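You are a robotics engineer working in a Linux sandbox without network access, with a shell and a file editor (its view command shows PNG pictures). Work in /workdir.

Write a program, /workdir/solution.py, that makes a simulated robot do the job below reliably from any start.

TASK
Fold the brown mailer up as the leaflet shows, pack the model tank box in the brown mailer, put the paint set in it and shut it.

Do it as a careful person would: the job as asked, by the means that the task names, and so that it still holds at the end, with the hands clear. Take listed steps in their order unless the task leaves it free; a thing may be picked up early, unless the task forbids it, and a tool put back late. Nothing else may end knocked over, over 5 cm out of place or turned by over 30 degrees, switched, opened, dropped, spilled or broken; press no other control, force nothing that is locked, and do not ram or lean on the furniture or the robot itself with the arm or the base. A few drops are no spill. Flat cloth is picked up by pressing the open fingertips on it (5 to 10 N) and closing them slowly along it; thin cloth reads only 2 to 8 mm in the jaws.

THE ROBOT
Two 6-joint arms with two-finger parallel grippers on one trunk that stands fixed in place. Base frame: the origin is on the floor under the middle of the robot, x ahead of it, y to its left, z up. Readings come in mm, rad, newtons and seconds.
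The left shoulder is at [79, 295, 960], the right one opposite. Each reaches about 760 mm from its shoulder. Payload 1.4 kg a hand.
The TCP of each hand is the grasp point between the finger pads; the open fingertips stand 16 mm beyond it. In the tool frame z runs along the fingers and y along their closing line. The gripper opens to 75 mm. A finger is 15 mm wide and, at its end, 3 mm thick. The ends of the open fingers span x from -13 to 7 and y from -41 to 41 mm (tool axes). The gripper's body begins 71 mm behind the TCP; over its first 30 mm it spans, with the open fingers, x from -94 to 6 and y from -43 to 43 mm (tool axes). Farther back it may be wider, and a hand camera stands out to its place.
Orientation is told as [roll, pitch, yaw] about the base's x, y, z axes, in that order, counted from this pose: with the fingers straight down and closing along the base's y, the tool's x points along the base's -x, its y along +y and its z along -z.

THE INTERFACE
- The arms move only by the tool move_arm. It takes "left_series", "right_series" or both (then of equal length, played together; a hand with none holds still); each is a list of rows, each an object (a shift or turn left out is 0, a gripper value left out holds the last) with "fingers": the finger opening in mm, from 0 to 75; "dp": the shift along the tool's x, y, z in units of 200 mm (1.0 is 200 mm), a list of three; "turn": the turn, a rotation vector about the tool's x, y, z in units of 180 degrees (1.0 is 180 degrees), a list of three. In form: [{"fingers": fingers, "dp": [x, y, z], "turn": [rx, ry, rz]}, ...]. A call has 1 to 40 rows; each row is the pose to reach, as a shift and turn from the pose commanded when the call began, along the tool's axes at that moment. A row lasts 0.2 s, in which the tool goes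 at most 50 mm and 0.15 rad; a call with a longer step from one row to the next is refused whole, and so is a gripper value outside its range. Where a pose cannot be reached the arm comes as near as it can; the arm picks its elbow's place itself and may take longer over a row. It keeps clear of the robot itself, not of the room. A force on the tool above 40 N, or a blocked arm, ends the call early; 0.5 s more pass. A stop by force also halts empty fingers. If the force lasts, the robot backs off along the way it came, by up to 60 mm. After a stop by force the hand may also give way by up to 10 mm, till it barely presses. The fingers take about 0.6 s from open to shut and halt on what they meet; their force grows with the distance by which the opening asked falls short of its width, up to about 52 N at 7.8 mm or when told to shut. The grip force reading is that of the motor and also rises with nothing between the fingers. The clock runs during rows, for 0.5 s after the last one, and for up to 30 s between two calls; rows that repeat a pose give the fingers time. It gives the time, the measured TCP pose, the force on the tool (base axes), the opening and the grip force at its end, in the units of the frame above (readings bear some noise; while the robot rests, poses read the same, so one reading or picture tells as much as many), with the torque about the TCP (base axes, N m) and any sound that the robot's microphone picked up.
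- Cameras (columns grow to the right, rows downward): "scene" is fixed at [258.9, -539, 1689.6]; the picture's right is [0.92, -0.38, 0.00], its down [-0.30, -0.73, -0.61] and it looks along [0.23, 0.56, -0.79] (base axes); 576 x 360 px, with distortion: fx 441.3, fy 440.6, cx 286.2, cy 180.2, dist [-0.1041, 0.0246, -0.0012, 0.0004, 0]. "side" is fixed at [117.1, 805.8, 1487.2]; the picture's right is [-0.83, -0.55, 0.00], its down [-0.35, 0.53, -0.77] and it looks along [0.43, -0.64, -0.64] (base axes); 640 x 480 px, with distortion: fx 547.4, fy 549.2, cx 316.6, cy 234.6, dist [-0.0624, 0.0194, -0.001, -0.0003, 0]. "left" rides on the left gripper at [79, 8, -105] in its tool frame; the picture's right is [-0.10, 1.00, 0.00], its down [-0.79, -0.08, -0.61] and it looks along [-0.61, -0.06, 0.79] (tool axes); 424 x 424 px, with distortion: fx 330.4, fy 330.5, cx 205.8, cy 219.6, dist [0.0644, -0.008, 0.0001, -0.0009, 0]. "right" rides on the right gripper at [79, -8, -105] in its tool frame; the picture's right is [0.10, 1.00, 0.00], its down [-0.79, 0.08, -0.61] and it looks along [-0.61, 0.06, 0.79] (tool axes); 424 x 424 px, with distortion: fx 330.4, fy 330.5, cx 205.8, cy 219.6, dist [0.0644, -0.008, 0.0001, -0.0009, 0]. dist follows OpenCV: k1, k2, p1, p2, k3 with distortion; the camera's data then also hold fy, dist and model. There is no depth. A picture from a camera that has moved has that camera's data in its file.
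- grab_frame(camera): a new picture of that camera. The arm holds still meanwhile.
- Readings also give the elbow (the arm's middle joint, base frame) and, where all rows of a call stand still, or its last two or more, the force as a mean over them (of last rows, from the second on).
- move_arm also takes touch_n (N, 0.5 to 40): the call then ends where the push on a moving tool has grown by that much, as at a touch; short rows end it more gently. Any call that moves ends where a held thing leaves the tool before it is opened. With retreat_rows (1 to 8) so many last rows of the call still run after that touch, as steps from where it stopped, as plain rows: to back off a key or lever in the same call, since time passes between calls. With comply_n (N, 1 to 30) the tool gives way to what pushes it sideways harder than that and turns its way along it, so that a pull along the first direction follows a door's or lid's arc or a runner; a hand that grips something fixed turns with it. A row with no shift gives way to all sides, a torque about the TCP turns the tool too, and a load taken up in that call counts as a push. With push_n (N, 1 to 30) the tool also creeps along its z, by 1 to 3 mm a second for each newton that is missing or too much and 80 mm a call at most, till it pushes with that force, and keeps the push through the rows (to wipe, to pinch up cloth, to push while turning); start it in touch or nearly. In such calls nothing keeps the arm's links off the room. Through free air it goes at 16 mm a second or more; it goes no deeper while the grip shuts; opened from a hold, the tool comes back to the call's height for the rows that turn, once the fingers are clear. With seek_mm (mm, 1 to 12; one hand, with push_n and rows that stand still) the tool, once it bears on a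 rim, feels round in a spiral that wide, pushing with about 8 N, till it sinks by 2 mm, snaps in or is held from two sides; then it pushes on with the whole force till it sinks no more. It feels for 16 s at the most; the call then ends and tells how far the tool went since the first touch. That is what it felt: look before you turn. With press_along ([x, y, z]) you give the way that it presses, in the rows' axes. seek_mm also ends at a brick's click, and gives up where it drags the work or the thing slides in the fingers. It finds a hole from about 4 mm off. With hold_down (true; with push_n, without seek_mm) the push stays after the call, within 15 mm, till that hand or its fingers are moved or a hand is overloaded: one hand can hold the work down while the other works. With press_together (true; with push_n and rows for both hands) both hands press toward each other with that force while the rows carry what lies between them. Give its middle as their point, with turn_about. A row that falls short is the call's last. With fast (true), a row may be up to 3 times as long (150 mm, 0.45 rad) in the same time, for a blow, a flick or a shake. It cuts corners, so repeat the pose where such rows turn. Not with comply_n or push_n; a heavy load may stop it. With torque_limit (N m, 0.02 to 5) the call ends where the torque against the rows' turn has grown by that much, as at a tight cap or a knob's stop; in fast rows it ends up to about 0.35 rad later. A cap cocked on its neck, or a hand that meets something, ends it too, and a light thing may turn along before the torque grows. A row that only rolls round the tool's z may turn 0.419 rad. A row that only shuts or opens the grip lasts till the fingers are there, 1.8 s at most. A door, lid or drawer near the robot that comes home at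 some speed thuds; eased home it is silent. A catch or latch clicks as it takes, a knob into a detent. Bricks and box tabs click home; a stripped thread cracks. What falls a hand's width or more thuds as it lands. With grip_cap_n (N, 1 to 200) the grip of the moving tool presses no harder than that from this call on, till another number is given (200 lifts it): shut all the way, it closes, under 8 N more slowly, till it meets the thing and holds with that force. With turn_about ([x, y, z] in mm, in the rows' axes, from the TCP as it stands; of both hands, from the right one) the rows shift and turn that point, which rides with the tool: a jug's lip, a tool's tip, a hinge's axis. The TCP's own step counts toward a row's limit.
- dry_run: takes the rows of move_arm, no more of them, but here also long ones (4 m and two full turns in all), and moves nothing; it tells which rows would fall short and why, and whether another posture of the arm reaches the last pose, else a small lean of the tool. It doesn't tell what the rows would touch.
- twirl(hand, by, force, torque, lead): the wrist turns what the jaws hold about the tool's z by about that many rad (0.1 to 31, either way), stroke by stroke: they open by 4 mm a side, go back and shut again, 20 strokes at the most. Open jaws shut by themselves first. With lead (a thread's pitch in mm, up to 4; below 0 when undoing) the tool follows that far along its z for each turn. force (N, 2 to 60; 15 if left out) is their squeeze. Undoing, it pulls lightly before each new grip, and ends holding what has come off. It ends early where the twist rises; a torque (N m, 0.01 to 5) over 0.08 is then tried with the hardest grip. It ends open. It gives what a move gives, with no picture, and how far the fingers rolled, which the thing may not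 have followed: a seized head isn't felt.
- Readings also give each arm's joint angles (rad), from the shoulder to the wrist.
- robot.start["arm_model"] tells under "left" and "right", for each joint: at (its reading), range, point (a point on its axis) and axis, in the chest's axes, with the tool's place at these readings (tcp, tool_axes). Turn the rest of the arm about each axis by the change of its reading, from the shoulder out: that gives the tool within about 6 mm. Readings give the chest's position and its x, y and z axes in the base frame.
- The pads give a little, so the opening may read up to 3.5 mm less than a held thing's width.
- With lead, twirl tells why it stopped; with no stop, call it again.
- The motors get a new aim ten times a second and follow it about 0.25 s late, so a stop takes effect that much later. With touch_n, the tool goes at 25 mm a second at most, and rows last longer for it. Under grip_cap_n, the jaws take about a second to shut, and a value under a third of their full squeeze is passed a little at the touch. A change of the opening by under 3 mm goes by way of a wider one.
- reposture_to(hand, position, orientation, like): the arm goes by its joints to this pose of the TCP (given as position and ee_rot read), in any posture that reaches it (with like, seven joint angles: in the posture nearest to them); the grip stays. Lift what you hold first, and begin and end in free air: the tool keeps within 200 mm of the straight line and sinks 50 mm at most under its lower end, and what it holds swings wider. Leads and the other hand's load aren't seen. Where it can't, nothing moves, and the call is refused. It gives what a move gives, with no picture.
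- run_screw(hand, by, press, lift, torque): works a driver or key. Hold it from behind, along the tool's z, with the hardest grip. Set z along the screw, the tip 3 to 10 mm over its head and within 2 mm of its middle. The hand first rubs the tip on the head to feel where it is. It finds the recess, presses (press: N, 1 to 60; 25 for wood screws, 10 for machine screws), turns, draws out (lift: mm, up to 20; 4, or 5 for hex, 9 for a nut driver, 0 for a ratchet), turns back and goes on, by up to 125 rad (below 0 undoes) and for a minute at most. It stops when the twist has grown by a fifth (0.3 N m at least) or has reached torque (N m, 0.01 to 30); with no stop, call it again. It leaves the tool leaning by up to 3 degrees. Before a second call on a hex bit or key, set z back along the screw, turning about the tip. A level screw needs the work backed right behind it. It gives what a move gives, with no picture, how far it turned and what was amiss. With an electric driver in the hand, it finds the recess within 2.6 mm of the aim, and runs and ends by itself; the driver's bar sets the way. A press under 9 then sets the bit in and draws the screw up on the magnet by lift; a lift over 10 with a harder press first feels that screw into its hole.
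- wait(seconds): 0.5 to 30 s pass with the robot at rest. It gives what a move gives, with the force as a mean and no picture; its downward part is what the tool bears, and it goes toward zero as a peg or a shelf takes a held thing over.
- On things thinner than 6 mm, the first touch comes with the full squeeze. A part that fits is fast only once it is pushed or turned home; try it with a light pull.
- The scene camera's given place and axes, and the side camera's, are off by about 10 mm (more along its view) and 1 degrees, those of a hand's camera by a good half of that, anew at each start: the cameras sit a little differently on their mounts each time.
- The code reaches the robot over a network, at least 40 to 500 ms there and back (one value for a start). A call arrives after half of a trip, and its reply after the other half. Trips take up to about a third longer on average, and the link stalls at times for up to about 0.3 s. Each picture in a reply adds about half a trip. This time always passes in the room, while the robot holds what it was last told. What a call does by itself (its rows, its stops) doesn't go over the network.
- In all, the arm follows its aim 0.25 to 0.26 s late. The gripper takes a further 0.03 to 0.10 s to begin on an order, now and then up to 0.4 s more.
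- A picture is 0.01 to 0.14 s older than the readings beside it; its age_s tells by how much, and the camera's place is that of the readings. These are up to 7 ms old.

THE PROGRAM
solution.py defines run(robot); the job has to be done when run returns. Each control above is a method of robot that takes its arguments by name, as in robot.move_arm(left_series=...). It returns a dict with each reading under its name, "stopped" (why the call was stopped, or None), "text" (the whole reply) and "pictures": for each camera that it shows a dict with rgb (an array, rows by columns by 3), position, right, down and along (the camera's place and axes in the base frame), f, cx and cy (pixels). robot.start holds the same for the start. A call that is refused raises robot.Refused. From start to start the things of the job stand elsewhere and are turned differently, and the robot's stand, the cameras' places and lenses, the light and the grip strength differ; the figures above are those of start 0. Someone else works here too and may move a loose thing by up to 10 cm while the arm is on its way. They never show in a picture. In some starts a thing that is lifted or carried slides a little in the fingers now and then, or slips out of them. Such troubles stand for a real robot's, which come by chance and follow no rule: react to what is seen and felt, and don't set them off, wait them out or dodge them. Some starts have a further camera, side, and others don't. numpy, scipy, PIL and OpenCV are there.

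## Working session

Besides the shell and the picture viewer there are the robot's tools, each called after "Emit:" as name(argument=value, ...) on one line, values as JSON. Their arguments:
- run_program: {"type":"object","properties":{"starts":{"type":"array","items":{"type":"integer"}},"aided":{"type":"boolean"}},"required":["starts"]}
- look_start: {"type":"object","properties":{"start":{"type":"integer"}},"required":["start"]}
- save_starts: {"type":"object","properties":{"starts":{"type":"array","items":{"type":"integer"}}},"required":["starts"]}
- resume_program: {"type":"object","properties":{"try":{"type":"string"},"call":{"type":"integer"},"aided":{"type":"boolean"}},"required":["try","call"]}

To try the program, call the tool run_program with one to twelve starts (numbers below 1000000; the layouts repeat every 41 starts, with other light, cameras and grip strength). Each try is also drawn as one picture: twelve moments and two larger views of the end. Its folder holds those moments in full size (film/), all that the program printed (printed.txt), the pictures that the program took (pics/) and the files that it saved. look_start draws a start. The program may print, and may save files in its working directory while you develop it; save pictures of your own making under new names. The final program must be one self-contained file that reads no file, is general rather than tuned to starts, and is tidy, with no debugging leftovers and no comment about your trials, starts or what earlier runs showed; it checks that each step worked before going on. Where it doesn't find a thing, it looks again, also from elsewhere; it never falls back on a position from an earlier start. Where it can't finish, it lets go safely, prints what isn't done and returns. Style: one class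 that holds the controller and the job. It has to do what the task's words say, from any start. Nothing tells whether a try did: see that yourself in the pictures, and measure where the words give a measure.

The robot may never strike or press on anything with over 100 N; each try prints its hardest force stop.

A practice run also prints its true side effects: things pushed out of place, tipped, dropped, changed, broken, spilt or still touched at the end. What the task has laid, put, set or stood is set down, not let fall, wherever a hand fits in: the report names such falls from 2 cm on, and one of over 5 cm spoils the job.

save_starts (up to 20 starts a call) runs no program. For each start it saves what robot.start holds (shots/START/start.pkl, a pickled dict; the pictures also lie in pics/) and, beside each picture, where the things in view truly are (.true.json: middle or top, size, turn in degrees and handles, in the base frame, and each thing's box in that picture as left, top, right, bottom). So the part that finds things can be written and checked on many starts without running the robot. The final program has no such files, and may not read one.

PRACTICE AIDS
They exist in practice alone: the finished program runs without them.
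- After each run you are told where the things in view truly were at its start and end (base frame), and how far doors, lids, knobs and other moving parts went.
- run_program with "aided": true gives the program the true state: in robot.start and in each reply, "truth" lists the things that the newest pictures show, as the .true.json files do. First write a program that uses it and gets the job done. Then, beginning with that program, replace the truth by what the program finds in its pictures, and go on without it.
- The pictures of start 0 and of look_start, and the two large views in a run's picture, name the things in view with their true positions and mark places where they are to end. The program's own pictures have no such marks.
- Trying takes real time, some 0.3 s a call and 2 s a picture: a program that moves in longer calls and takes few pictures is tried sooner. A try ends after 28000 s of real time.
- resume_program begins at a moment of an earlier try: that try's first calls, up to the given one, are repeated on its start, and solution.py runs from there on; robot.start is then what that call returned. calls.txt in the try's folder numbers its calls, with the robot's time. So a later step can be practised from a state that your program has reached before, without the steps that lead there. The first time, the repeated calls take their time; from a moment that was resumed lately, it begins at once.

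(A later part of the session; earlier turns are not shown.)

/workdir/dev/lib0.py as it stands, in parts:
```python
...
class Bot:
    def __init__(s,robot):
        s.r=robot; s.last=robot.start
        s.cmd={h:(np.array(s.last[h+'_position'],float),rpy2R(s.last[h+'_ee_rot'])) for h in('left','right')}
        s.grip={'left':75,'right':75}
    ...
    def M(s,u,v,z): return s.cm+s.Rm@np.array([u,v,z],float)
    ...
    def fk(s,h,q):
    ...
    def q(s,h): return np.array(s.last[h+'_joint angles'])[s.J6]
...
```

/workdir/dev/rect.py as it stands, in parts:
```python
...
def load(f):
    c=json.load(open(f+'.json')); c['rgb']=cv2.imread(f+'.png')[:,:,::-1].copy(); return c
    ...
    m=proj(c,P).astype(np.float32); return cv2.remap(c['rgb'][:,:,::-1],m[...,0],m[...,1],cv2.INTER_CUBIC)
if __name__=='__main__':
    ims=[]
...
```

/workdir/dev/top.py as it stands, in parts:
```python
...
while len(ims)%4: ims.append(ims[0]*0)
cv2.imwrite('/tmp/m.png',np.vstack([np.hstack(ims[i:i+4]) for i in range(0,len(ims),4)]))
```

Emit:
run_program(starts=[6,2,20], aided=true)

```text
start 6: the program ran to its end; ended at 155 s after 107 calls; force stops 0; side effects: none; picture: runs/019_start6/film.png
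truly, at the start (base frame, mm): brown mailer middle [359.0, -21.0, 751.0], turned -83.0 degrees; model tank box middle [369.0, 354.0, 760.0], turned -59.0 degrees; brown mailer inside top [363.0, -20.0, 753.0], turned -83.0 degrees; paint set middle [631.0, -86.0, 758.0], turned -169.0 degrees; brown mailer left wall top middle [342.0, 131.0, 751.0], turned to -0.0 degrees (shut 90.0, open 0.0); brown mailer right front ear middle [292.0, -137.0, 751.0], turned to -0.0 degrees (shut 90.0, open 0.0); brown mailer left inner wall middle [338.0, 164.0, 751.0], turned to -0.0 degrees (shut 90.0, open 0.0); brown mailer left outer wall middle [346.0, 97.0, 751.0], turned to 0.0 degrees (shut 90.0, open 0.0); brown mailer right outer wall middle [373.0, -139.0, 751.0], turned to 0.0 degrees (shut 90.0, open 0.0); brown mailer left front ear middle [267.0, 77.0, 751.0], turned to -0.0 degrees (shut 90.0, open 0.0); brown mailer front wall middle [278.0, -30.0, 751.0], turned to 0.0 degrees (shut 90.0, open 0.0); brown mailer right wall top middle [377.0, -173.0, 751.0], turned to -0.0 degrees (shut 90.0, open 0.0); brown mailer right inner wall middle [381.0, -206.0, 751.0], turned to -0.0 degrees (shut 90.0, open 0.0); brown mailer left back ear middle [427.0, 95.0, 751.0], turned to 0.0 degrees (shut 90.0, open 0.0); brown mailer right back ear middle [452.0, -119.0, 751.0], turned to 0.0 degrees (shut 90.0, open 0.0); brown mailer back wall middle [441.0, -12.0, 751.0], turned to -0.0 degrees (shut 90.0, open 0.0)
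truly, at the end (base frame, mm): brown mailer middle [359.0, -21.0, 751.0], turned -83.0 degrees; model tank box middle [369.0, 354.0, 760.0], turned -59.0 degrees; brown mailer inside top [363.0, -20.0, 753.0], turned -83.0 degrees; paint set middle [631.0, -86.0, 758.0], turned -169.0 degrees; brown mailer right inner wall middle [381.0, -206.0, 751.0], turned to -0.0 degrees (shut 90.0, open 0.0); brown mailer left inner wall middle [338.0, 164.0, 751.0], turned to -0.0 degrees (shut 90.0, open 0.0); brown mailer right wall top middle [377.0, -173.0, 751.0], turned to -0.0 degrees (shut 90.0, open 0.0); brown mailer right front ear middle [292.0, -137.0, 751.0], turned to -0.0 degrees (shut 90.0, open 0.0); brown mailer left wall top middle [342.0, 131.0, 751.0], turned to -0.0 degrees (shut 90.0, open 0.0); brown mailer right outer wall middle [373.0, -139.0, 751.0], turned to 0.0 degrees (shut 90.0, open 0.0); mailer leaflet middle [587.0, 417.0, 883.0], turned -94.0 degrees; brown mailer left outer wall middle [346.0, 97.0, 751.0], turned to 0.0 degrees (shut 90.0, open 0.0); brown mailer left front ear middle [267.0, 77.0, 751.0], turned to -0.0 degrees (shut 90.0, open 0.0); brown mailer right back ear middle [452.0, -119.0, 751.0], turned to 0.0 degrees (shut 90.0, open 0.0); brown mailer left back ear middle [427.0, 95.0, 751.0], turned to 0.0 degrees (shut 90.0, open 0.0); brown mailer front wall middle [278.0, -30.0, 751.0], turned to 0.0 degrees (shut 90.0, open 0.0)
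truly, parts that move: brown mailer left wall top turns from 90 (shut) to 0 (open) degrees: -0 at the start, -0 to -0 on the way, -0 at the end; brown mailer right front ear turns from 90 (shut) to 0 (open) degrees: -0 at the start, -0 to -0 on the way, -0 at the end; brown mailer left inner wall turns from 90 (shut) to 0 (open) degrees: -0 at the start, -0 to -0 on the way, -0 at the end; brown mailer left outer wall turns from 90 (shut) to 0 (open) degrees: 0 at the start, 0 to 0 on the way, 0 at the end; brown mailer right outer wall turns from 90 (shut) to 0 (open) degrees: 0 at the start, 0 to 0 on the way, 0 at the end; brown mailer left front ear turns from 90 (shut) to 0 (open) degrees: -0 at the start, -0 to -0 on the way, -0 at the end; brown mailer front wall turns from 90 (shut) to 0 (open) degrees: 0 at the start, 0 to 0 on the way, 0 at the end; brown mailer right wall top turns from 90 (shut) to 0 (open) degrees: -0 at the start, -0 to -0 on the way, -0 at the end
 | ([359.0, -21.0, 751.0], -83.0, 0) {}
269.5953526496887 154.8

start 2: the program ran to its end; ended at 154 s after 107 calls; force stops 0; side effects: none; picture: runs/019_start2/film.png
truly, at the start (base frame, mm): brown mailer middle [356.0, -88.0, 751.0], turned -91.0 degrees; model tank box middle [424.0, 237.0, 760.0], turned -168.0 degrees; brown mailer inside top [360.0, -88.0, 753.0], turned -91.0 degrees; paint set middle [584.0, -287.0, 758.0], turned -34.0 degrees; brown mailer left front ear middle [276.0, 20.0, 751.0], turned to -0.0 degrees (shut 90.0, open 0.0); brown mailer left outer wall middle [357.0, 31.0, 751.0], turned to -0.0 degrees (shut 90.0, open 0.0); brown mailer left wall top middle [357.0, 65.0, 751.0], turned to -0.0 degrees (shut 90.0, open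 0.0); brown mailer left inner wall middle [358.0, 98.0, 751.0], turned to -0.0 degrees (shut 90.0, open 0.0); brown mailer front wall middle [274.0, -87.0, 751.0], turned to 0.0 degrees (shut 90.0, open 0.0); brown mailer left back ear middle [437.0, 19.0, 751.0], turned to 0.0 degrees (shut 90.0, open 0.0); brown mailer back wall middle [438.0, -89.0, 751.0], turned to -0.0 degrees (shut 90.0, open 0.0); brown mailer right front ear middle [274.0, -195.0, 751.0], turned to -0.0 degrees (shut 90.0, open 0.0); brown mailer right inner wall middle [354.0, -274.0, 751.0], turned to -0.0 degrees (shut 90.0, open 0.0); brown mailer left lid wing middle [519.0, 10.0, 751.0], turned to 0.0 degrees (shut 90.0, open 0.0); brown mailer right outer wall middle [355.0, -207.0, 751.0], turned to -0.0 degrees (shut 90.0, open 0.0); brown mailer right wall top middle [354.0, -241.0, 751.0], turned to -0.0 degrees (shut 90.0, open 0.0)
truly, at the end (base frame, mm): brown mailer middle [356.0, -88.0, 751.0], turned -91.0 degrees; model tank box middle [424.0, 237.0, 760.0], turned -168.0 degrees; brown mailer inside top [360.0, -88.0, 753.0], turned -91.0 degrees; paint set middle [584.0, -287.0, 758.0], turned -34.0 degrees; brown mailer right inner wall middle [354.0, -274.0, 751.0], turned to -0.0 degrees (shut 90.0, open 0.0); brown mailer right wall top middle [354.0, -241.0, 751.0], turned to -0.0 degrees (shut 90.0, open 0.0); brown mailer right front ear middle [274.0, -195.0, 751.0], turned to -0.0 degrees (shut 90.0, open 0.0); brown mailer right outer wall middle [355.0, -207.0, 751.0], turned to -0.0 degrees (shut 90.0, open 0.0); brown mailer right back ear middle [435.0, -196.0, 751.0], turned to 0.0 degrees (shut 90.0, open 0.0); brown mailer front wall middle [274.0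, -87.0, 751.0], turned to 0.0 degrees (shut 90.0, open 0.0); brown mailer left inner wall middle [358.0, 98.0, 751.0], turned to -0.0 degrees (shut 90.0, open 0.0); brown mailer right lid wing middle [517.0, -189.0, 751.0], turned to 0.0 degrees (shut 90.0, open 0.0); brown mailer left wall top middle [357.0, 65.0, 751.0], turned to -0.0 degrees (shut 90.0, open 0.0); brown mailer back wall middle [438.0, -89.0, 751.0], turned to -0.0 degrees (shut 90.0, open 0.0); brown mailer left outer wall middle [357.0, 31.0, 751.0], turned to -0.0 degrees (shut 90.0, open 0.0); brown mailer left front ear middle [276.0, 20.0, 751.0], turned to -0.0 degrees (shut 90.0, open 0.0)
truly, parts that move: brown mailer left front ear turns from 90 (shut) to 0 (open) degrees: -0 at the start, -0 to -0 on the way, -0 at the end; brown mailer left outer wall turns from 90 (shut) to 0 (open) degrees: -0 at the start, -0 to -0 on the way, -0 at the end; brown mailer left wall top turns from 90 (shut) to 0 (open) degrees: -0 at the start, -0 to -0 on the way, -0 at the end; brown mailer left inner wall turns from 90 (shut) to 0 (open) degrees: -0 at the start, -0 to -0 on the way, -0 at the end; brown mailer front wall turns from 90 (shut) to 0 (open) degrees: 0 at the start, 0 to 0 on the way, 0 at the end; brown mailer left back ear turns from 90 (shut) to 0 (open) degrees: 0 at the start, 0 to 0 on the way, 0 at the end; brown mailer back wall turns from 90 (shut) to 0 (open) degrees: -0 at the start, -0 to -0 on the way, -0 at the end; brown mailer right front ear turns from 90 (shut) to 0 (open) degrees: -0 at the start, -0 to -0 on the way, -0 at the end
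 | ([356.0, -88.0, 751.0], -91.0, 0) {}
275.1471025943756 154.2

start 20: the program ran to its end; ended at 155 s after 107 calls; force stops 0; side effects: none; picture: runs/019_start20/film.png
truly, at the start (base frame, mm): brown mailer middle [353.0, 33.0, 751.0], turned -95.0 degrees; model tank box middle [427.0, 425.0, 760.0], turned -105.0 degrees; brown mailer inside top [357.0, 32.0, 753.0], turned -95.0 degrees; paint set middle [647.0, -105.0, 758.0], turned 141.0 degrees; brown mailer right inner wall middle [336.0, -152.0, 751.0], turned to -0.0 degrees (shut 90.0, open 0.0); brown mailer right wall top middle [339.0, -119.0, 751.0], turned to -0.0 degrees (shut 90.0, open 0.0); brown mailer left inner wall middle [371.0, 218.0, 751.0], turned to -0.0 degrees (shut 90.0, open 0.0); brown mailer right outer wall middle [342.0, -86.0, 751.0], turned to -0.0 degrees (shut 90.0, open 0.0); brown mailer left wall top middle [368.0, 185.0, 751.0], turned to -0.0 degrees (shut 90.0, open 0.0); brown mailer right front ear middle [263.0, -67.0, 751.0], turned to -0.0 degrees (shut 90.0, open 0.0); brown mailer left front ear middle [283.0, 147.0, 751.0], turned to -0.0 degrees (shut 90.0, open 0.0); brown mailer right back ear middle [423.0, -82.0, 751.0], turned to 0.0 degrees (shut 90.0, open 0.0); brown mailer left outer wall middle [365.0, 151.0, 751.0], turned to -0.0 degrees (shut 90.0, open 0.0)
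truly, at the end (base frame, mm): brown mailer middle [353.0, 33.0, 751.0], turned -95.0 degrees; model tank box middle [427.0, 425.0, 760.0], turned -105.0 degrees; brown mailer inside top [357.0, 32.0, 753.0], turned -95.0 degrees; paint set middle [647.0, -105.0, 758.0], turned 141.0 degrees; brown mailer left inner wall middle [371.0, 218.0, 751.0], turned to -0.0 degrees (shut 90.0, open 0.0); brown mailer left wall top middle [368.0, 185.0, 751.0], turned to -0.0 degrees (shut 90.0, open 0.0); brown mailer right inner wall middle [336.0, -152.0, 751.0], turned to -0.0 degrees (shut 90.0, open 0.0); brown mailer left outer wall middle [365.0, 151.0, 751.0], turned to -0.0 degrees (shut 90.0, open 0.0); brown mailer right wall top middle [339.0, -119.0, 751.0], turned to -0.0 degrees (shut 90.0, open 0.0); brown mailer right outer wall middle [342.0, -86.0, 751.0], turned to -0.0 degrees (shut 90.0, open 0.0); brown mailer left back ear middle [444.0, 132.0, 751.0], turned to 0.0 degrees (shut 90.0, open 0.0); brown mailer right front ear middle [263.0, -67.0, 751.0], turned to -0.0 degrees (shut 90.0, open 0.0); brown mailer right back ear middle [423.0, -82.0, 751.0], turned to 0.0 degrees (shut 90.0, open 0.0); brown mailer front wall middle [272.0, 41.0, 751.0], turned to 0.0 degrees (shut 90.0, open 0.0); brown mailer left lid wing middle [525.0, 116.0, 751.0], turned to 0.0 degrees (shut 90.0, open 0.0); brown mailer right lid wing middle [506.0, -81.0, 751.0], turned to 0.0 degrees (shut 90.0, open 0.0)
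truly, parts that move: brown mailer right inner wall turns from 90 (shut) to 0 (open) degrees: -0 at the start, -0 to -0 on the way, -0 at the end; brown mailer right wall top turns from 90 (shut) to 0 (open) degrees: -0 at the start, -0 to -0 on the way, -0 at the end; brown mailer left inner wall turns from 90 (shut) to 0 (open) degrees: -0 at the start, -0 to -0 on the way, -0 at the end; brown mailer right outer wall turns from 90 (shut) to 0 (open) degrees: -0 at the start, -0 to -0 on the way, -0 at the end; brown mailer left wall top turns from 90 (shut) to 0 (open) degrees: -0 at the start, -0 to -0 on the way, -0 at the end; brown mailer right front ear turns from 90 (shut) to 0 (open) degrees: -0 at the start, -0 to -0 on the way, -0 at the end; brown mailer left front ear turns from 90 (shut) to 0 (open) degrees: -0 at the start, -0 to -0 on the way, -0 at the end; brown mailer right back ear turns from 90 (shut) to 0 (open) degrees: 0 at the start, 0 to 0 on the way, 0 at the end
 | ([353.0, 33.0, 751.0], -95.0, 0) {}
270.44089245796204 154.7
```

```bash
cd /workdir/dev; cat > flat.py <<'E'
import numpy as np, cv2, pickle
from scipy.ndimage import map_coordinates, gaussian_filter, gaussian_filter1d
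from scipy.spatial.transform import Rotation as Rot
H=[(10,-112),(86.5,-112),None,(88,-110),(109,-108.5),(133,-94),(133,-58),None,(135,-53),(150,-53),None,(153,-49),(216,-46),(216,-11),None,(216,11),(216,46),(153,49),None,(150,53),(135,53),None,(133,58),(133,94),(109,108.5),(92,110),None,(90,118),(100,123),(110,131),(120,142),(130,157),(130,187.5),(80,205.5),None,(73,216),(73,250),(70,259),(64,265),(55,268),(0,268)]
def samples(step=5):
    P=[];N=[];K=[];I=[]
    for sg in(1,-1):
        for i,(a,b) in enumerate(zip(H,H[1:])):
            if a is None or b is None: continue
            a,b=np.array(a,float),np.array(b,float); L=np.linalg.norm(b-a); n=np.array([b[1]-a[1],a[0]-b[0]])/L; m=max(1,int(L/step))
            for t in (np.arange(m)+.5)/m: P.append((a+(b-a)*t)*[sg,1]); N.append(n*[sg,1]); K.append(0); I.append(i)
    C=[((-80,v),(80,v)) for v in(-51.5,51.5)]+[((-70,v),(70,v)) for v in (112.4,212.1)]+[((u,-45),(u,-15)) for u in(-88.3,88.3)]+[((u,45),(u,15)) for u in(-88.3,88.3)]+[((u,-60),(u,-105)) for u in(-85,85)]+[((u,60),(u,105)) for u in(-85,85)]+[((u,120),(u,205)) for u in(-77.2,77.2)]
    for i,(a,b) in enumerate(C):
        a,b=np.array(a,float),np.array(b,float); L=np.linalg.norm(b-a); n=np.array([b[1]-a[1],a[0]-b[0]])/L; m=int(L/step)
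        for t in (np.arange(m)+.5)/m: P.append(a+(b-a)*t); N.append(n); K.append(1); I.append(100+i)
    z=lambda A,v:np.c_[np.array(A),np.full(len(A),v)]
    return z(P,3.),z(N,0.),np.array(K),np.array(I)
P,N,K,I=samples()
def proj(c,q):
    z=np.maximum(q[...,2],1); x,y=q[...,0]/z,q[...,1]/z; k1,k2,p1,p2,k3=c['dist']; r2=np.minimum(x*x+y*y,1.5); k=1+k1*r2+k2*r2*r2
    return np.stack([c['f']*(x*k+2*p1*x*y+p2*(r2+2*x*x))+c['cx'],c['fy']*(y*k+p1*(r2+2*y*y)+2*p2*x*y)+c['cy']],-1)
def camT(c):
    T=np.eye(4); T[:3,:3]=Rot.from_matrix(np.array([c['right'],c['down'],c['along']]).T).as_matrix(); T[:3,3]=c['position']; return T
def X(x):
    T=np.eye(4); T[:3,:3]=cv2.Rodrigues(np.array(x[:3],float))[0]; T[:3,3]=x[3:6]; return T
ap=lambda T,p:p@T[:3,:3].T+T[:3,3]
def fit(c,T):
    "T: mailer->camera"
    im=gaussian_filter(c['rgb'].astype(np.float32),(.7,.7,0)); ch=im[...,0]-im[...,2]; red=im[...,0]; h,w=ch.shape
    card=(ch>0.28*red)&(im[...,1]>.6*red)&(red>60); lev=np.median(ch[card]); T0=T.copy(); xs=np.zeros(6)
    S=lambda A,p:map_coordinates(A,[p[...,1],p[...,0]],order=1,mode='nearest')
    for rng in(45,35,25,15,8,5,3,3):
        T=X(xs)@T0; p=proj(c,ap(T,P)); t=proj(c,ap(T,P+np.cross([0,0,1],N)))-p; n=np.c_[t[:,1],-t[:,0]]; n/=np.linalg.norm(n,axis=1)[:,None]
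        n*=np.sign(((proj(c,ap(T,P+N))-p)*n).sum(1))[:,None]; sc=c['f']/np.maximum(ap(T,P)[:,2],1)
        s=np.arange(-rng-8,rng+8.01,.5); L=p[:,None]+n[:,None]*s[:,None]; ins=(L>2).all(-1)&(L[...,0]<w-3)&(L[...,1]<h-3)
        v=S(ch,L); r=S(red,L); g=-gaussian_filter1d(v,1.5,order=1,axis=1)*2/lev
        ok=(np.roll(v,8,1)>.6*lev)&(np.roll(v,-12,1)<.5*lev)&(np.roll(r,-14,1)>75)&ins&np.roll(ins,-14,1)&np.roll(ins,8,1)&(abs(s)<=rng)
        g=g*ok
        if rng<=8:
            g2=gaussian_filter1d(np.log(r),4,order=2,axis=1)*150; ok2=(v.min(1)>.55*lev)[:,None]&ins.all(1)[:,None]&(abs(s)<=rng); g=np.where(K[:,None]==1,g2*ok2,g)
        else: g[K==1]=0
        i=(g*(1-.3*abs(s)/rng)).argmax(1); A=np.arange(len(i)); good=(g[A,i]>.08)&(ap(T,P)[:,2]>30)&(abs(s[i])<rng)
        d=s[i]+.5*np.clip(.5*(g[A,i-1]-g[A,i+1])/(g[A,i-1]-2*g[A,i]+g[A,i+1]-1e-9),-.5,.5); Q=(p+n*d[:,None])[good]; n=n[good]; W=np.array([1/.06]*3+[1/8]*3)*max(.7,rng/5)
        for it in range(5):
            f=lambda x:((proj(c,ap(X(x)@T0,P[good]))-Q)*n).sum(1); e=f(xs); J=np.array([(f(xs+dx)-e)/dx.sum() for dx in np.diag([1e-4]*3+[.01]*3)]).T
            wt=1/(1+(e/max(.7,rng/4))**2); xs=xs-np.linalg.solve(J.T@(J*wt[:,None])+np.diag(W**2),J.T@(e*wt)+W**2*xs)
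    return X(xs)@T0,dict(n=good.sum(),med=np.median(abs(e)),e=e/sc[good],id=I[good],Q=Q,cov=np.linalg.inv(J.T@(J*wt[:,None])+np.diag(W**2)))
def mailerT(truth):
    th={t['name']:t for t in truth}; m=th['brown mailer']; a=np.radians(m['yaw']); return X([0,0,a,m['centre'][0],m['centre'][1],750])
if __name__=='__main__':
    import collections; res=collections.defaultdict(list); out={}
    for st in(6,2,20):
        log,model,truth=pickle.load(open(f'../runs/019_start{st}/cal.pkl','rb')); M=mailerT(truth); ims=[]; out[st]=[]
        for l in log:
            c=l['pic']; T,inf=fit(c,np.linalg.inv(camT(c))@M); out[st].append(dict({k:v for k,v in l.items() if k not in('pic','truth')},cam=camT(c),true=M@np.linalg.inv(T),inf=inf))
            im=c['rgb'][...,::-1].copy()
            for p in proj(c,ap(T,P)): cv2.circle(im,tuple(int(v) for v in p),1,(255,0,0),-1)
            cv2.putText(im,f"{inf['n']} {inf['med']:.2f}",(5,400),0,1,(0,255,255),2); ims.append(cv2.resize(im,(212,212),interpolation=cv2.INTER_AREA))
            if inf['med']<.7:
                for i,e in zip(inf['id'],inf['e']): res[i].append(e)
        print(st,[(o['inf']['n'],round(o['inf']['med'],2)) for o in out[st]])
        out[st]=(out[st],model)
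    pickle.dump(out,open('calfit.pkl','wb'))
    print({(H[i] if i<100 else i):round(float(np.median(v)),1) for i,v in sorted(res.items())})
    cv2.imwrite('/tmp/m.png',np.vstack([np.hstack(ims[i:i+8]) for i in range(0,48,8)]))
E
time python3 flat.py 2>&1 | sed 's/np.int64//g;s/np.float64//g'
```

```text
6 [((165), (0.19)), ((234), (0.24)), ((230), (0.24)), ((154), (0.22)), ((166), (0.24)), ((298), (0.24)), ((234), (0.23)), ((240), (0.23)), ((254), (0.17)), ((266), (0.23)), ((210), (0.25)), ((186), (0.23)), ((159), (0.24)), ((186), (0.22)), ((180), (0.2)), ((202), (0.24)), ((263), (0.24)), ((299), (0.21)), ((136), (0.18)), ((227), (0.2)), ((205), (0.19)), ((123), (0.17)), ((229), (0.21)), ((130), (0.23)), ((200), (0.21)), ((163), (0.25)), ((238), (0.19)), ((228), (0.22)), ((197), (0.16)), ((261), (0.18)), ((192), (0.23)), ((202), (0.24)), ((213), (0.15)), ((141), (0.24)), ((180), (0.24)), ((190), (0.17)), ((263), (0.17)), ((301), (0.21)), ((254), (0.22)), ((230), (0.21)), ((218), (0.2)), ((191), (0.22)), ((160), (0.15)), ((316), (0.22)), ((196), (0.2)), ((163), (0.21)), ((92), (0.23)), ((168), (0.23)), ((125), (0.23)), ((221), (0.19)), ((223), (0.17)), ((131), (0.24))]
2 [((179), (0.17)), ((190), (0.18)), ((133), (0.14)), ((274), (0.18)), ((240), (0.24)), ((210), (0.21)), ((149), (0.23)), ((284), (0.23)), ((175), (0.21)), ((222), (0.18)), ((253), (0.18)), ((175), (0.2)), ((172), (0.23)), ((235), (0.24)), ((164), (0.17)), ((180), (0.23)), ((162), (0.23)), ((137), (0.15)), ((247), (0.23)), ((179), (0.21)), ((205), (0.14)), ((264), (0.18)), ((142), (0.24)), ((204), (0.18)), ((206), (0.21)), ((257), (0.23)), ((223), (0.18)), ((234), (0.24)), ((225), (0.18)), ((234), (0.19)), ((214), (0.21)), ((200), (0.22)), ((216), (0.2)), ((171), (0.25)), ((174), (0.19)), ((253), (0.2)),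 ((209), (0.24)), ((262), (0.2)), ((357), (0.19)), ((274), (0.22)), ((221), (0.2)), ((224), (0.22)), ((175), (0.19)), ((318), (0.16)), ((179), (0.23)), ((191), (0.17)), ((100), (0.24)), ((169), (0.24)), ((150), (0.24)), ((250), (0.22)), ((209), (0.15)), ((240), (0.18))]
20 [((175), (0.17)), ((180), (0.25)), ((175), (0.21)), ((270), (0.17)), ((91), (0.17)), ((133), (0.18)), ((212), (0.24)), ((144), (0.24)), ((136), (0.18)), ((176), (0.21)), ((244), (0.24)), ((168), (0.21)), ((105), (0.23)), ((139), (0.25)), ((80), (0.17)), ((194), (0.23)), ((85), (0.16)), ((233), (0.23)), ((292), (0.22)), ((186), (0.2)), ((214), (0.24)), ((189), (0.23)), ((144), (0.18)), ((121), (0.21)), ((148), (0.23)), ((170), (0.2)), ((176), (0.23)), ((256), (0.24)), ((338), (0.17)), ((125), (0.24)), ((216), (0.18)), ((192), (0.14)), ((106), (0.18)), ((226), (0.15)), ((132), (0.24)), ((211), (0.16)), ((172), (0.23)), ((248), (0.23)), ((169), (0.25)), ((196), (0.18)), ((211), (0.2)), ((173), (0.22)), ((178), (0.16)), ((209), (0.22)), ((206), (0.2)), ((172), (0.2)), ((301), (0.2)), ((245), (0.18)), ((301), (0.2)), ((208), (0.23)), ((217), (0.22)), ((142), (0.17))]
{(10, -112): -0.2, (88, -110): -0.1, (109, -108.5): -0.0, (133, -94): 0.2, (135, -53): 0.1, (153, -49): 0.2, (216, -46): 0.1, (216, 11): 0.1, (216, 46): 0.1, (150, 53): -0.0, (133, 58): 0.1, (133, 94): -0.2, (109, 108.5): -0.2, (90, 118): 0.2, (100, 123): 0.4, (110, 131): 0.7, (120, 142): 0.6, (130, 157): 0.2, (130, 187.5): -0.0, (73, 216): -0.0, (73, 250): 0.3, (70, 259): 0.6, (64, 265): 0.3, (55, 268): 0.1, (100): -0.0, (101): -0.0, (102): -0.1, (103): 0.0, (104): 0.2, (105): -0.0, (106): -0.2, (107): 0.2, (108): 0.1, (109): 0.0, (110): 0.2, (111): -0.2, (112): -0.0, (113): -0.2}
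real	0m49.177s
user	0m44.318s
sys	0m1.026s
```

View /tmp/m.png

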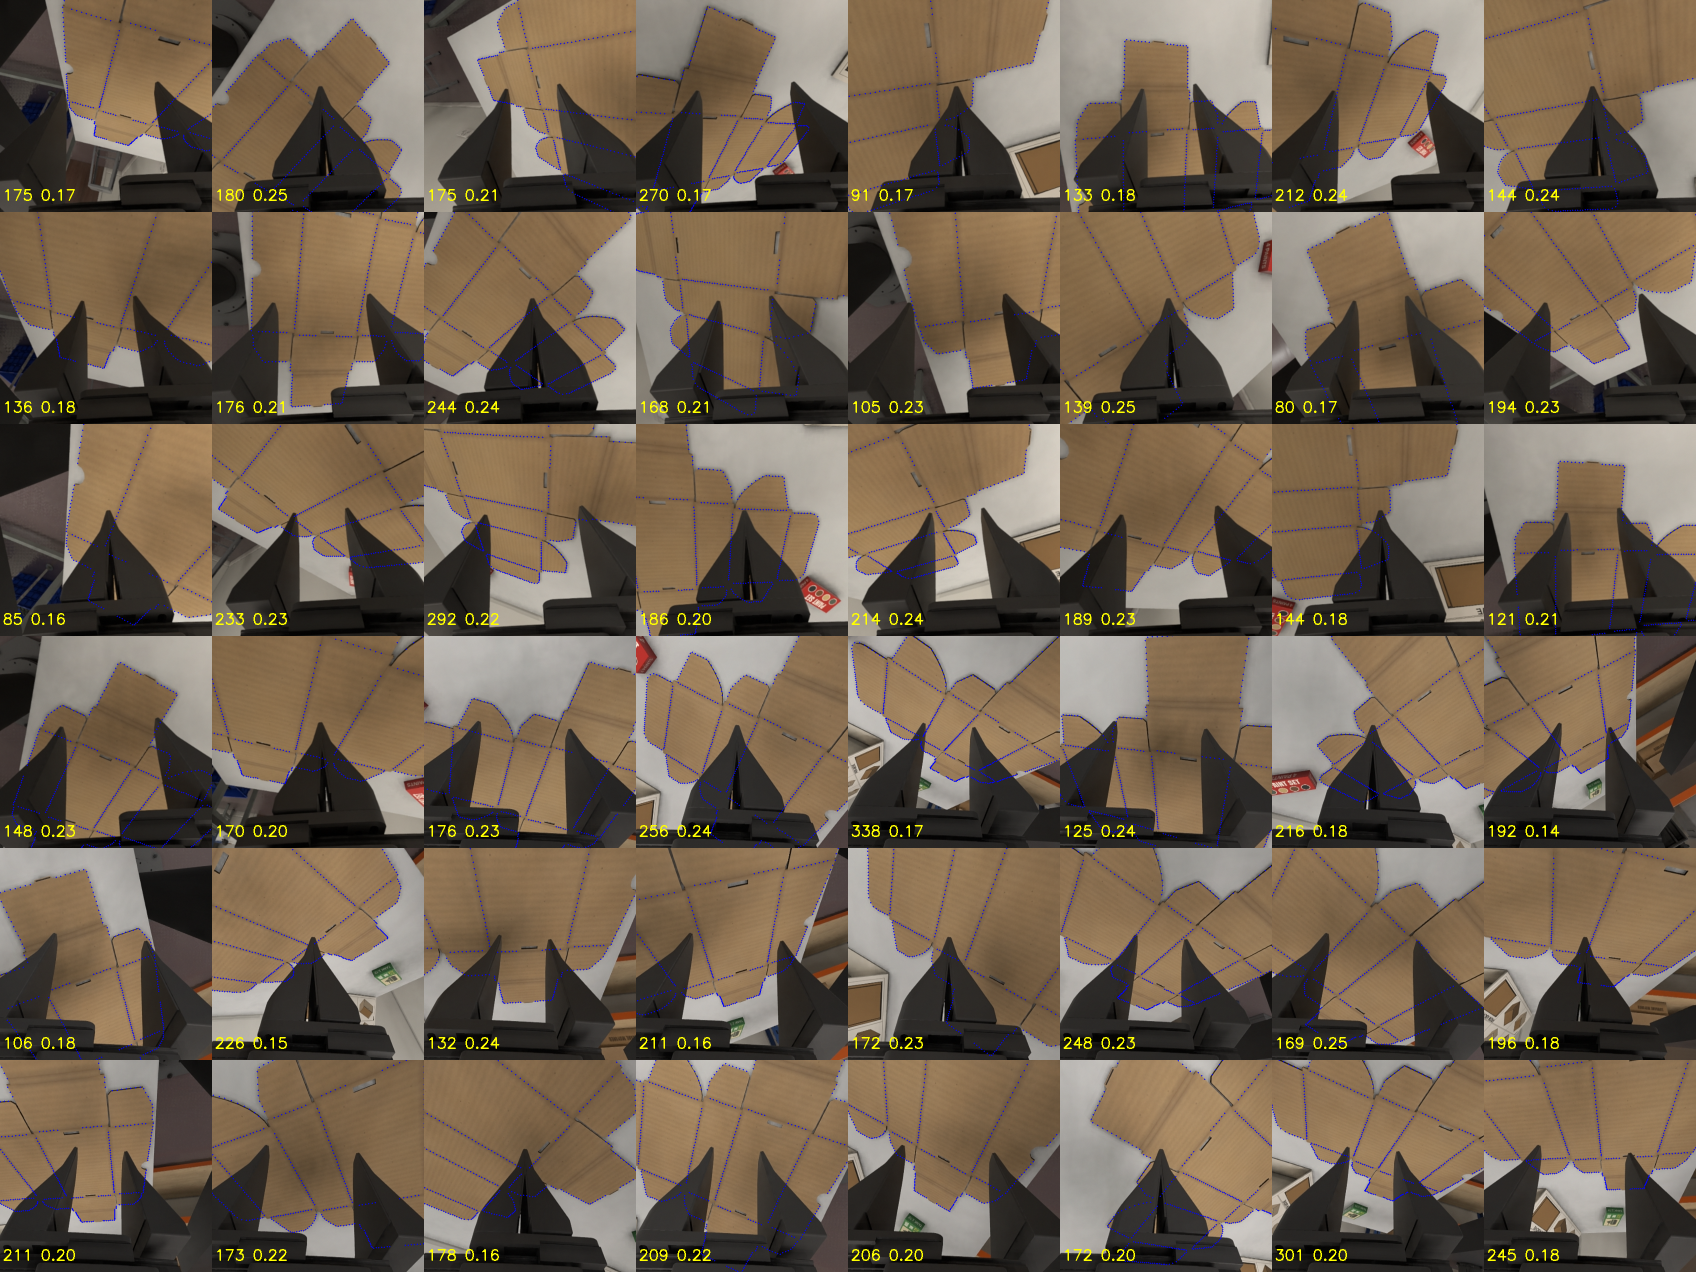

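```bash
cd /workdir/dev; cat > cal.py <<'E'
from flat import *; from kin import *
from scipy.optimize import least_squares
np.set_printoptions(precision=2,suppress=True,linewidth=200)
out=pickle.load(open('calfit.pkl','rb'))
def TT(p,R): T=np.eye(4); T[:3,:3]=R; T[:3,3]=p; return T
def lg(T): return np.r_[np.degrees(cv2.Rodrigues(T[:3,:3])[0].ravel()),T[:3,3]]
R0=np.diag([-1.,1,-1])
for st,(L,model) in out.items():
  for h in('left','right'):
    A=Arm(model[h]); D=[l for l in L if l['h']==h]
    for l in D:
        l['tool']=TT(l['last'][h+'_position'],Rot.from_euler('xyz',l['last'][h+'_ee_rot']).as_matrix()@R0); l['mount']=np.linalg.inv(l['tool'])@l['cam']
        p,R,ax,pt=A.fk(l['q'],True); com=p+R@[-40,0,-140]
        g=lambda c,m,j:np.cross(c-pt[j],[0,0,-9.81e-3*m])@ax[j]
        l['tau']=np.array([g(com,.8,j)+(g(pt[3],.8,j) if j<3 else 0)+(g(pt[2],1.2,j) if j<2 else 0) for j in range(6)]); l['dir']=np.sign(l['qc']-l['q0'])
    Mt=D[0]['mount']; Mi=np.linalg.inv(Mt)
    E=np.array([lg(np.linalg.inv(l['tool'])@l['true']@Mi) for l in D]); print(st,h,'tool-frame err mean',E.mean(0),'sd',E.std(0))
    def res(x,mode):
        r=[]
        for l in D:
            q=l['q']+x[:6]+(x[15:21]*l['tau'] if mode>0 else 0)+(x[21:27]*l['dir'] if mode>1 else 0)+(x[27:33]*np.tanh(l['tau']/.05) if mode>2 else 0)
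            T=TT(*A.fk(q)[:2])@np.linalg.inv(TT(*A.fk(l['q'])[:2]))@l['tool']
            W=TT([400+x[12],x[13],0],cv2.Rodrigues(np.array([0,0,x[14]]))[0])@TT([-400,0,0],np.eye(3))
            r.append(lg(np.linalg.inv(T)@W@l['true']@np.linalg.inv(Mt@X(x[6:12]))))
        return np.array(r)
    for mode in range(4):
        r=least_squares(lambda x:np.r_[(res(x,mode)*[3,3,3,1,1,1]).ravel(),x[:6]*10,x[6:9]*50,x[9:12]*.1,x[12:14]*2,x[14]*200,x[15:]*10],np.zeros(33),loss='soft_l1',max_nfev=12); x=r.x
        print('  mode',mode,'sd',res(x,mode).std(0),'off',np.degrees(x[:6]),'mount',np.degrees(x[6:9]),x[9:12]); 
        if mode==3: print('     flex deg/Nm',np.degrees(x[15:21]),'dir',np.degrees(x[21:27]),'back',np.degrees(x[27:33]))
    dq=np.array([l['q']-l['qc'] for l in D]); 
    for j in range(6):
        M=np.c_[[l['dir'][j] for l in D],[l['tau'][j] for l in D],np.ones(len(D))]; c=np.linalg.lstsq(M,dq[:,j],rcond=None)[0]; print('   j',j,np.degrees(c),round(np.degrees((M@c-dq[:,j]).std()),2),end=';')
    print()
E
time python3 cal.py
```

```text
6 left tool-frame err mean [ 0.59 -0.28  2.48  1.24 -0.92 -0.4 ] sd [0.35 0.3  0.21 0.94 1.34 0.87]
  mode 0 sd [0.2  0.23 0.2  0.85 1.25 0.76] off [-0.11  0.22 -0.08  0.4   0.13 -2.09] mount [-0.72 -0.91  0.5 ] [-0.04 -0.31 -0.3 ]
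  mode 1 sd [0.18 0.18 0.15 0.72 1.11 0.71] off [-0.11 -0.14 -1.27  0.36  0.03 -2.16] mount [-0.53 -0.87  0.49] [-0.03 -0.4  -0.11]
  mode 2 sd [0.14 0.16 0.13 0.38 0.62 0.65] off [-0.12 -0.24 -0.73  0.35  0.05 -2.06] mount [-0.55 -0.93  0.53] [-0.02 -0.16 -0.13]
  mode 3 sd [0.15 0.16 0.13 0.37 0.62 0.66] off [-0.13 -0.14 -0.54  0.3   0.05 -2.07] mount [-0.53 -0.94  0.51] [-0.   -0.04 -0.03]
     flex deg/Nm [-0.    0.04  0.3   0.22 -0.63 -0.01] dir [-0.17 -0.06 -0.02  0.   -0.03  0.01] back [-0.   -0.14 -0.54  0.17  0.17 -0.21]
   j 0 [-0.24  0.   -0.02] 0.09;   j 1 [-0.73 -0.03  0.37] 0.23;   j 2 [-0.45  0.   -0.06] 0.41;   j 3 [-0.29 -0.14  0.09] 0.36;   j 4 [-0.28  1.2  -0.08] 0.16;   j 5 [-0.37  3.28 -0.09] 0.18;
6 right tool-frame err mean [ 2.26  0.11  1.82  0.17 -1.47 -0.82] sd [0.52 1.38 0.6  1.39 1.4  2.84]
  mode 0 sd [0.22 0.23 0.17 0.98 1.32 1.16] off [ 1.   -1.12  1.97 -2.67  2.32  1.12] mount [ 0.23 -0.68  1.27] [-0.06 -0.18 -0.57]
  mode 1 sd [0.22 0.22 0.17 0.89 1.02 0.95] off [ 1.06 -2.05  1.41 -2.79  2.3   1.05] mount [ 0.33 -0.77  1.44] [-0.12 -0.42 -0.27]
  mode 2 sd [0.23 0.21 0.15 0.92 0.94 0.91] off [ 1.08 -2.06  1.39 -2.8   2.33  1.05] mount [ 0.31 -0.77  1.45] [-0.09 -0.36 -0.39]
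  mode 3 sd [0.23 0.22 0.15 0.98 0.99 0.93] off [ 1.07 -1.12  0.75 -2.89  2.33  0.99] mount [ 0.33 -0.79  1.51] [-0.03 -0.18 -0.19]
     flex deg/Nm [ 0.    0.1   0.24  0.68  1.39 -0.04] dir [-0.06 -0.04 -0.03 -0.04  0.03 -0.02] back [-0.   -1.12  0.75 -0.02  0.04 -0.15]
   j 0 [-0.16  0.    0.  ] 0.11;   j 1 [-0.62 -0.05  0.36] 0.3;   j 2 [-0.31 -0.05  0.24] 0.32;   j 3 [-0.15 -0.34  0.04] 0.23;   j 4 [-0.42 -0.02  0.  ] 0.13;   j 5 [-0.29 -0.48 -0.01] 0.18;
2 left tool-frame err mean [-1.03 -2.28  2.78 -5.68 -6.63  3.  ] sd [1.64 0.67 1.32 5.15 2.56 2.74]
  mode 0 sd [0.21 0.26 0.34 1.84 2.44 1.51] off [ 1.13 -1.69  3.15 -4.62 -0.14 -0.75] mount [ 0.24 -0.33  1.73] [-0.    0.14  0.06]
  mode 1 sd [0.2  0.28 0.28 1.76 2.31 1.48] off [ 1.05 -2.61  1.41 -4.81 -0.17 -0.54] mount [ 0.4  -0.57  1.96] [-0.    0.01  0.01]
  mode 2 sd [0.26 0.29 0.24 1.61 2.1  1.46] off [ 1.07 -2.54  2.2  -4.74 -0.21 -0.58] mount [ 0.33 -0.51  1.93] [-0.    0.09  0.06]
  mode 3 sd [0.29 0.31 0.22 1.43 2.07 1.47] off [ 1.07 -1.19  1.42 -4.47 -0.14 -0.38] mount [ 0.12 -0.53  1.95] [-0.    0.09  0.07]
     flex deg/Nm [-0.    0.09  0.05  2.08 -0.75  0.09] dir [-0.1   0.   -0.08 -0.01  0.03 -0.03] back [-0.   -1.19  1.42 -0.27  0.23  1.53]
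   j 0 [-0.15  0.    0.04] 0.06;   j 1 [-0.76  0.03 -0.14] 0.26;   j 2 [-0.29 -0.15  0.58] 0.62;   j 3 [-0.29 -0.17 -0.03] 0.34;   j 4 [-0.3   1.34 -0.02] 0.11;   j 5 [-0.27 -5.28 -0.03] 0.12;
2 right tool-frame err mean [  0.86  -0.61  -0.41   9.45   1.   -11.32] sd [0.52 0.58 0.41 0.95 0.83 1.26]
  mode 0 sd [0.16 0.17 0.13 3.01 3.97 2.66] off [-0.51 -3.42  2.59 -0.49  0.14 -1.03] mount [ 0.13  0.05 -0.07] [ 0.01 -0.06 -0.21]
  mode 1 sd [0.28 0.28 0.15 2.97 3.81 1.6 ] off [-0.35 -5.73  2.55 -0.47  0.03 -1.66] mount [ 0.4  -0.5   0.57] [ 0.01 -0.14 -0.32]
  mode 2 sd [0.32 0.26 0.19 2.82 3.77 1.56] off [-0.37 -5.95  3.09 -0.41  0.22 -1.67] mount [ 0.27 -0.37  0.65] [ 0.   -0.17 -0.31]
  mode 3 sd [0.36 0.25 0.19 2.95 3.78 1.59] off [-0.36 -3.02  1.74 -0.38  0.25 -1.72] mount [ 0.21 -0.4   0.72] [ 0.   -0.03 -0.06]
     flex deg/Nm [ 0.    0.33 -0.18  2.13  0.59  0.  ] dir [ 0.06 -0.11  0.04 -0.32 -0.14 -0.07] back [-0.   -3.02  1.74 -0.37  0.09  0.08]
   j 0 [-0.18  0.    0.  ] 0.1;   j 1 [-0.56 -0.03  0.23] 0.23;   j 2 [-0.38 -0.06  0.3 ] 0.2;   j 3 [-0.15  0.76 -0.05] 0.22;   j 4 [-0.32  0.98  0.03] 0.09;   j 5 [-0.23 -1.02 -0.01] 0.13;
20 left tool-frame err mean [-0.83  0.53 -0.03 -4.47 -5.14  1.17] sd [0.21 0.53 0.26 1.38 1.41 1.23]
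  mode 0 sd [0.17 0.24 0.26 1.06 1.44 1.35] off [ 0.18  0.85 -0.83 -0.01  0.99  3.13] mount [-0.02 -1.99  2.66] [-0.01  1.81  0.65]
  mode 1 sd [0.18 0.23 0.24 0.93 2.   1.32] off [0.21 0.94 0.55 0.57 0.87 3.4 ] mount [ 0.05 -1.99  2.85] [-0.    0.35  0.19]
  mode 2 sd [0.19 0.24 0.23 0.97 1.84 1.23] off [0.19 0.72 0.59 0.62 0.86 3.45] mount [ 0.02 -2.03  2.9 ] [-0.01  0.35  0.18]
  mode 3 sd [0.2  0.25 0.23 1.   1.87 1.26] off [0.21 0.38 0.32 0.68 0.83 3.46] mount [ 0.01 -2.    2.9 ] [-0.    0.17  0.09]
     flex deg/Nm [ 0.    0.07 -0.65  2.84  2.46  0.04] dir [ 0.   -0.11 -0.03  0.06 -0.06 -0.19] back [-0.    0.38  0.32 -0.06 -0.17  0.34]
   j 0 [-0.22  0.   -0.05] 0.09;   j 1 [-0.7  -0.    0.03] 0.21;   j 2 [-0.43  0.48 -1.76] 0.3;   j 3 [-0.32  0.05  0.12] 0.26;   j 4 [-0.34  0.76 -0.08] 0.12;   j 5 [-0.43 -2.98  0.01] 0.15;
20 right tool-frame err mean [ 1.28  0.06 -1.53 -3.53  2.44 -1.15] sd [0.26 0.75 0.43 1.12 1.4  1.82]
  mode 0 sd [0.18 0.36 0.27 1.1  1.32 1.86] off [ 0.63 -0.13  0.29 -0.96  1.18  0.7 ] mount [-0.16  1.05 -1.48] [ 0.02  0.94 -0.04]
  mode 1 sd [0.15 0.33 0.25 0.87 1.08 1.23] off [ 0.62 -1.97  2.02 -1.09  1.11  0.6 ] mount [-0.02  1.   -1.4 ] [0.03 0.85 0.29]
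  mode 2 sd [0.16 0.26 0.22 0.87 1.42 1.31] off [ 0.71 -1.69  0.75 -0.93  1.13  0.4 ] mount [-0.12  0.91 -1.32] [0. 0. 0.]
  mode 3 sd [0.19 0.31 0.24 0.81 1.12 1.27] off [ 0.7  -1.    0.95 -0.9   1.06  0.52] mount [-0.07  0.89 -1.39] [0.   0.01 0.  ]
     flex deg/Nm [ 0.    0.21 -0.44  1.08  0.29  0.03] dir [-0.07 -0.06 -0.03 -0.07  0.04 -0.07] back [-0.   -1.    0.95  0.2   0.26  0.53]
   j 0 [-0.16  0.   -0.04] 0.14;   j 1 [-0.72 -0.07  0.64] 0.27;   j 2 [-0.5   0.31 -0.98] 0.41;   j 3 [-0.33  0.27 -0.16] 0.28;   j 4 [-0.4   0.23  0.06] 0.11;   j 5 [-0.25  5.4   0.05] 0.16;
real	3m39.925s
user	3m28.152s
sys	0m0.313s
```

```bash
cd /workdir/dev; cat > cal2.py <<'E'
from flat import *; from kin import *
np.set_printoptions(precision=2,suppress=True,linewidth=200)
out=pickle.load(open('calfit.pkl','rb'))
def TT(p,R): T=np.eye(4); T[:3,:3]=R; T[:3,3]=p; return T
def lg(T): return np.r_[cv2.Rodrigues(T[:3,:3])[0].ravel(),T[:3,3]]
R0=np.diag([-1.,1,-1]); inv=np.linalg.inv; U=np.r_[[57.3]*3,1,1,1]
for st,(L,model) in out.items():
  for h in('left','right'):
    A=Arm(model[h]); D=[l for l in L if l['h']==h]
    for l in D:
        l['tool']=TT(l['last'][h+'_position'],Rot.from_euler('xyz',l['last'][h+'_ee_rot']).as_matrix()@R0); l['mount']=inv(l['tool'])@l['cam']
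        p,R,ax,pt=A.fk(l['q'],True); com=p+R@[-40,0,-140]; l['fix']=inv(TT(p,R))@l['tool']
        g=lambda c,m,j:np.cross(c-pt[j],[0,0,-9.81e-3*m])@ax[j]
        l['tau']=np.array([g(com,.8,j)+(g(pt[3],.8,j) if j<3 else 0)+(g(pt[2],1.2,j) if j<2 else 0) for j in range(6)]); l['dir']=np.sign(l['qc']-l['q0'])
        c=l['inf']['cov']; l['c']=c
    Mt=D[0]['mount']
    def one(l,dq,x):
        T=TT(*A.fk(l['q']+dq)[:2])@l['fix']; W=TT([400+x[6],x[7],x[9]],cv2.Rodrigues(np.array([0,0,x[8]]))[0])@TT([-400,0,0],np.eye(3))
        return lg(inv(T)@W@l['true']@inv(Mt@X(x[:6])))
    for mode in(0,1,2):
        x=np.zeros(34); sd=np.r_[[.04]*6,[.015]*3,[5]*3,.4,.4,.005,.01,[.01*(mode>0)+1e-6]*6,[.003*(mode>1)+1e-6]*6,[.003*(mode>1)+1e-6]*6]
        for it in range(3):
            E=[];J=[]
            for l in D:
                B=np.c_[np.eye(6),np.zeros((6,10)),np.diag(l['tau']),np.diag(l['dir']),np.diag(np.tanh(l['tau']/.05))]; dq=B@x; e=one(l,dq,x[6:16])
                Jq=np.array([(one(l,dq+d,x[6:16])-e)/1e-4 for d in np.eye(6)*1e-4]).T; j=Jq@B; j[:,6:16]=np.array([(one(l,dq,x[6:16]+d)-e)/1e-4 for d in np.eye(10)*1e-4]).T
                w=U*[4,4,4,1,1,1]; E.append(e*w); J.append(j*w[:,None])
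            E=np.concatenate(E);J=np.vstack(J); dx=-np.linalg.solve(J.T@J+np.diag(sd**-2.),J.T@E+x/sd**2); x=x+dx
        print(st,h,mode,'sd',((E+J@dx).reshape(-1,6)/[4,4,4,1,1,1]).std(0),'off',np.degrees(x[:6]),'mount',np.degrees(x[6:9]),x[9:12])
    print('     flex',np.degrees(x[16:22]),'dir',np.degrees(x[22:28]),'back',np.degrees(x[28:34]))
E
time python3 cal2.py
```

```text
6 left 0 sd [0.21 0.23 0.19 0.88 1.03 0.69] off [-0.07  0.39 -0.21  0.31  0.14 -2.54] mount [-0.75 -0.63  0.12] [-1.47 -0.91 -1.7 ]
6 left 1 sd [0.17 0.16 0.16 0.73 0.92 0.66] off [-0.08  0.17 -0.88  0.51  0.1  -2.57] mount [-0.68 -0.62  0.13] [-1.41 -1.48 -0.94]
6 left 2 sd [0.14 0.14 0.12 0.38 0.37 0.56] off [-0.08  0.17 -0.76  0.54  0.09 -2.57] mount [-0.68 -0.61  0.12] [-1.47 -1.17 -1.14]
     flex [0.   0.03 0.09 0.4  0.03 0.01] dir [-0.16 -0.05 -0.01 -0.02 -0.04 -0.01] back [ 0.    0.   -0.    0.15  0.1   0.01]
6 right 0 sd [0.21 0.22 0.17 0.91 1.23 1.1 ] off [ 1.04 -0.92  1.8  -2.75  2.3   2.12] mount [ 0.24 -0.06  0.52] [-2.1  -0.21 -1.56]
6 right 1 sd [0.22 0.2  0.17 0.85 1.02 0.96] off [ 1.07 -1.78  1.09 -2.78  2.3   2.16] mount [ 0.3  -0.07  0.56] [-2.53 -0.6  -0.66]
6 right 2 sd [0.22 0.19 0.14 0.88 0.94 0.92] off [ 1.12 -1.83  1.07 -2.76  2.32  2.17] mount [ 0.3  -0.07  0.58] [-2.61 -0.7  -0.83]
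     flex [ 0.    0.08  0.26  0.38  0.14 -0.02] dir [-0.07 -0.03  0.01 -0.03 -0.01 -0.01] back [ 0.   -0.01  0.01  0.02  0.08 -0.03]
2 left 0 sd [0.2  0.25 0.32 1.73 1.65 1.32] off [ 1.04 -1.6   3.   -4.66 -0.08 -1.81] mount [0.35 0.33 0.79] [-2.5   1.87  1.46]
2 left 1 sd [0.19 0.27 0.28 1.68 1.46 1.32] off [ 0.98 -2.64  1.   -4.82 -0.11 -1.9 ] mount [0.47 0.25 0.82] [-2.63  1.79  2.48]
2 left 2 sd [0.2  0.28 0.23 1.53 1.34 1.32] off [ 0.97 -2.37  1.03 -4.75 -0.13 -1.88] mount [0.44 0.26 0.83] [-2.74  1.78  2.05]
     flex [0.   0.06 0.59 0.4  0.11 0.15] dir [-0.09  0.01 -0.02  0.01  0.01 -0.06] back [ 0.   -0.01  0.01 -0.03  0.14  0.27]
2 right 0 sd [0.14 0.2  0.13 0.64 0.8  0.93] off [-0.04 -0.68  1.24 -1.85  0.04 -0.73] mount [ 0.14  0.06 -0.22] [  1.74   0.74 -15.25]
2 right 1 sd [0.12 0.15 0.13 0.56 0.66 0.74] off [-0.01 -1.32  0.52 -1.8  -0.01 -0.72] mount [ 0.21  0.01 -0.21] [  1.46   0.32 -14.78]
2 right 2 sd [0.12 0.13 0.09 0.49 0.49 0.67] off [ 0.02 -1.26  0.76 -1.82 -0.   -0.73] mount [ 0.19 -0.   -0.21] [  1.42   0.5  -15.14]
     flex [ 0.    0.08  0.14  0.28  0.02 -0.01] dir [-0.1  -0.05 -0.   -0.03 -0.02 -0.02] back [ 0.   -0.01  0.    0.07 -0.01 -0.02]
20 left 0 sd [0.16 0.24 0.25 0.78 0.98 1.14] off [-0.    0.27  0.25 -0.66  0.89  0.05] mount [ 0.32 -0.16  0.32] [-6.14  5.7   2.07]
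20 left 1 sd [0.12 0.2  0.23 0.75 0.9  1.1 ] off [-0.   -0.04 -0.02 -0.42  0.86  0.07] mount [ 0.34 -0.15  0.36] [-6.02  5.28  2.8 ]
20 left 2 sd [0.1  0.19 0.14 0.45 0.51 0.91] off [-0.04 -0.38 -0.18 -0.45  0.86 -0.01] mount [ 0.31 -0.14  0.35] [-5.84  5.99  3.54]
     flex [ 0.    0.06  0.14  0.57 -0.11 -0.03] dir [-0.18 -0.12 -0.05 -0.03 -0.04 -0.01] back [ 0.   -0.   -0.    0.1  -0.   -0.05]
20 right 0 sd [0.15 0.33 0.25 1.24 0.94 1.58] off [ 0.44  0.01  0.66 -1.6   0.97 -0.95] mount [ 0.12  0.16 -0.4 ] [ 3.21  4.41 -1.46]
20 right 1 sd [0.13 0.27 0.25 1.   0.92 1.22] off [ 0.48 -1.53  1.19 -1.59  1.01 -0.91] mount [ 0.14  0.19 -0.32] [ 2.87  3.64 -0.44]
20 right 2 sd [0.12 0.24 0.21 0.96 0.71 1.2 ] off [ 0.51 -1.53  1.4  -1.64  0.95 -0.9 ] mount [ 0.17  0.14 -0.36] [ 2.86  3.98 -1.12]
     flex [ 0.    0.17 -0.16  0.5  -0.02 -0.  ] dir [-0.1  -0.1  -0.06 -0.05  0.01 -0.05] back [ 0.   -0.01  0.01  0.12  0.03 -0.  ]
real	0m15.090s
user	0m14.698s
sys	0m0.236s
```

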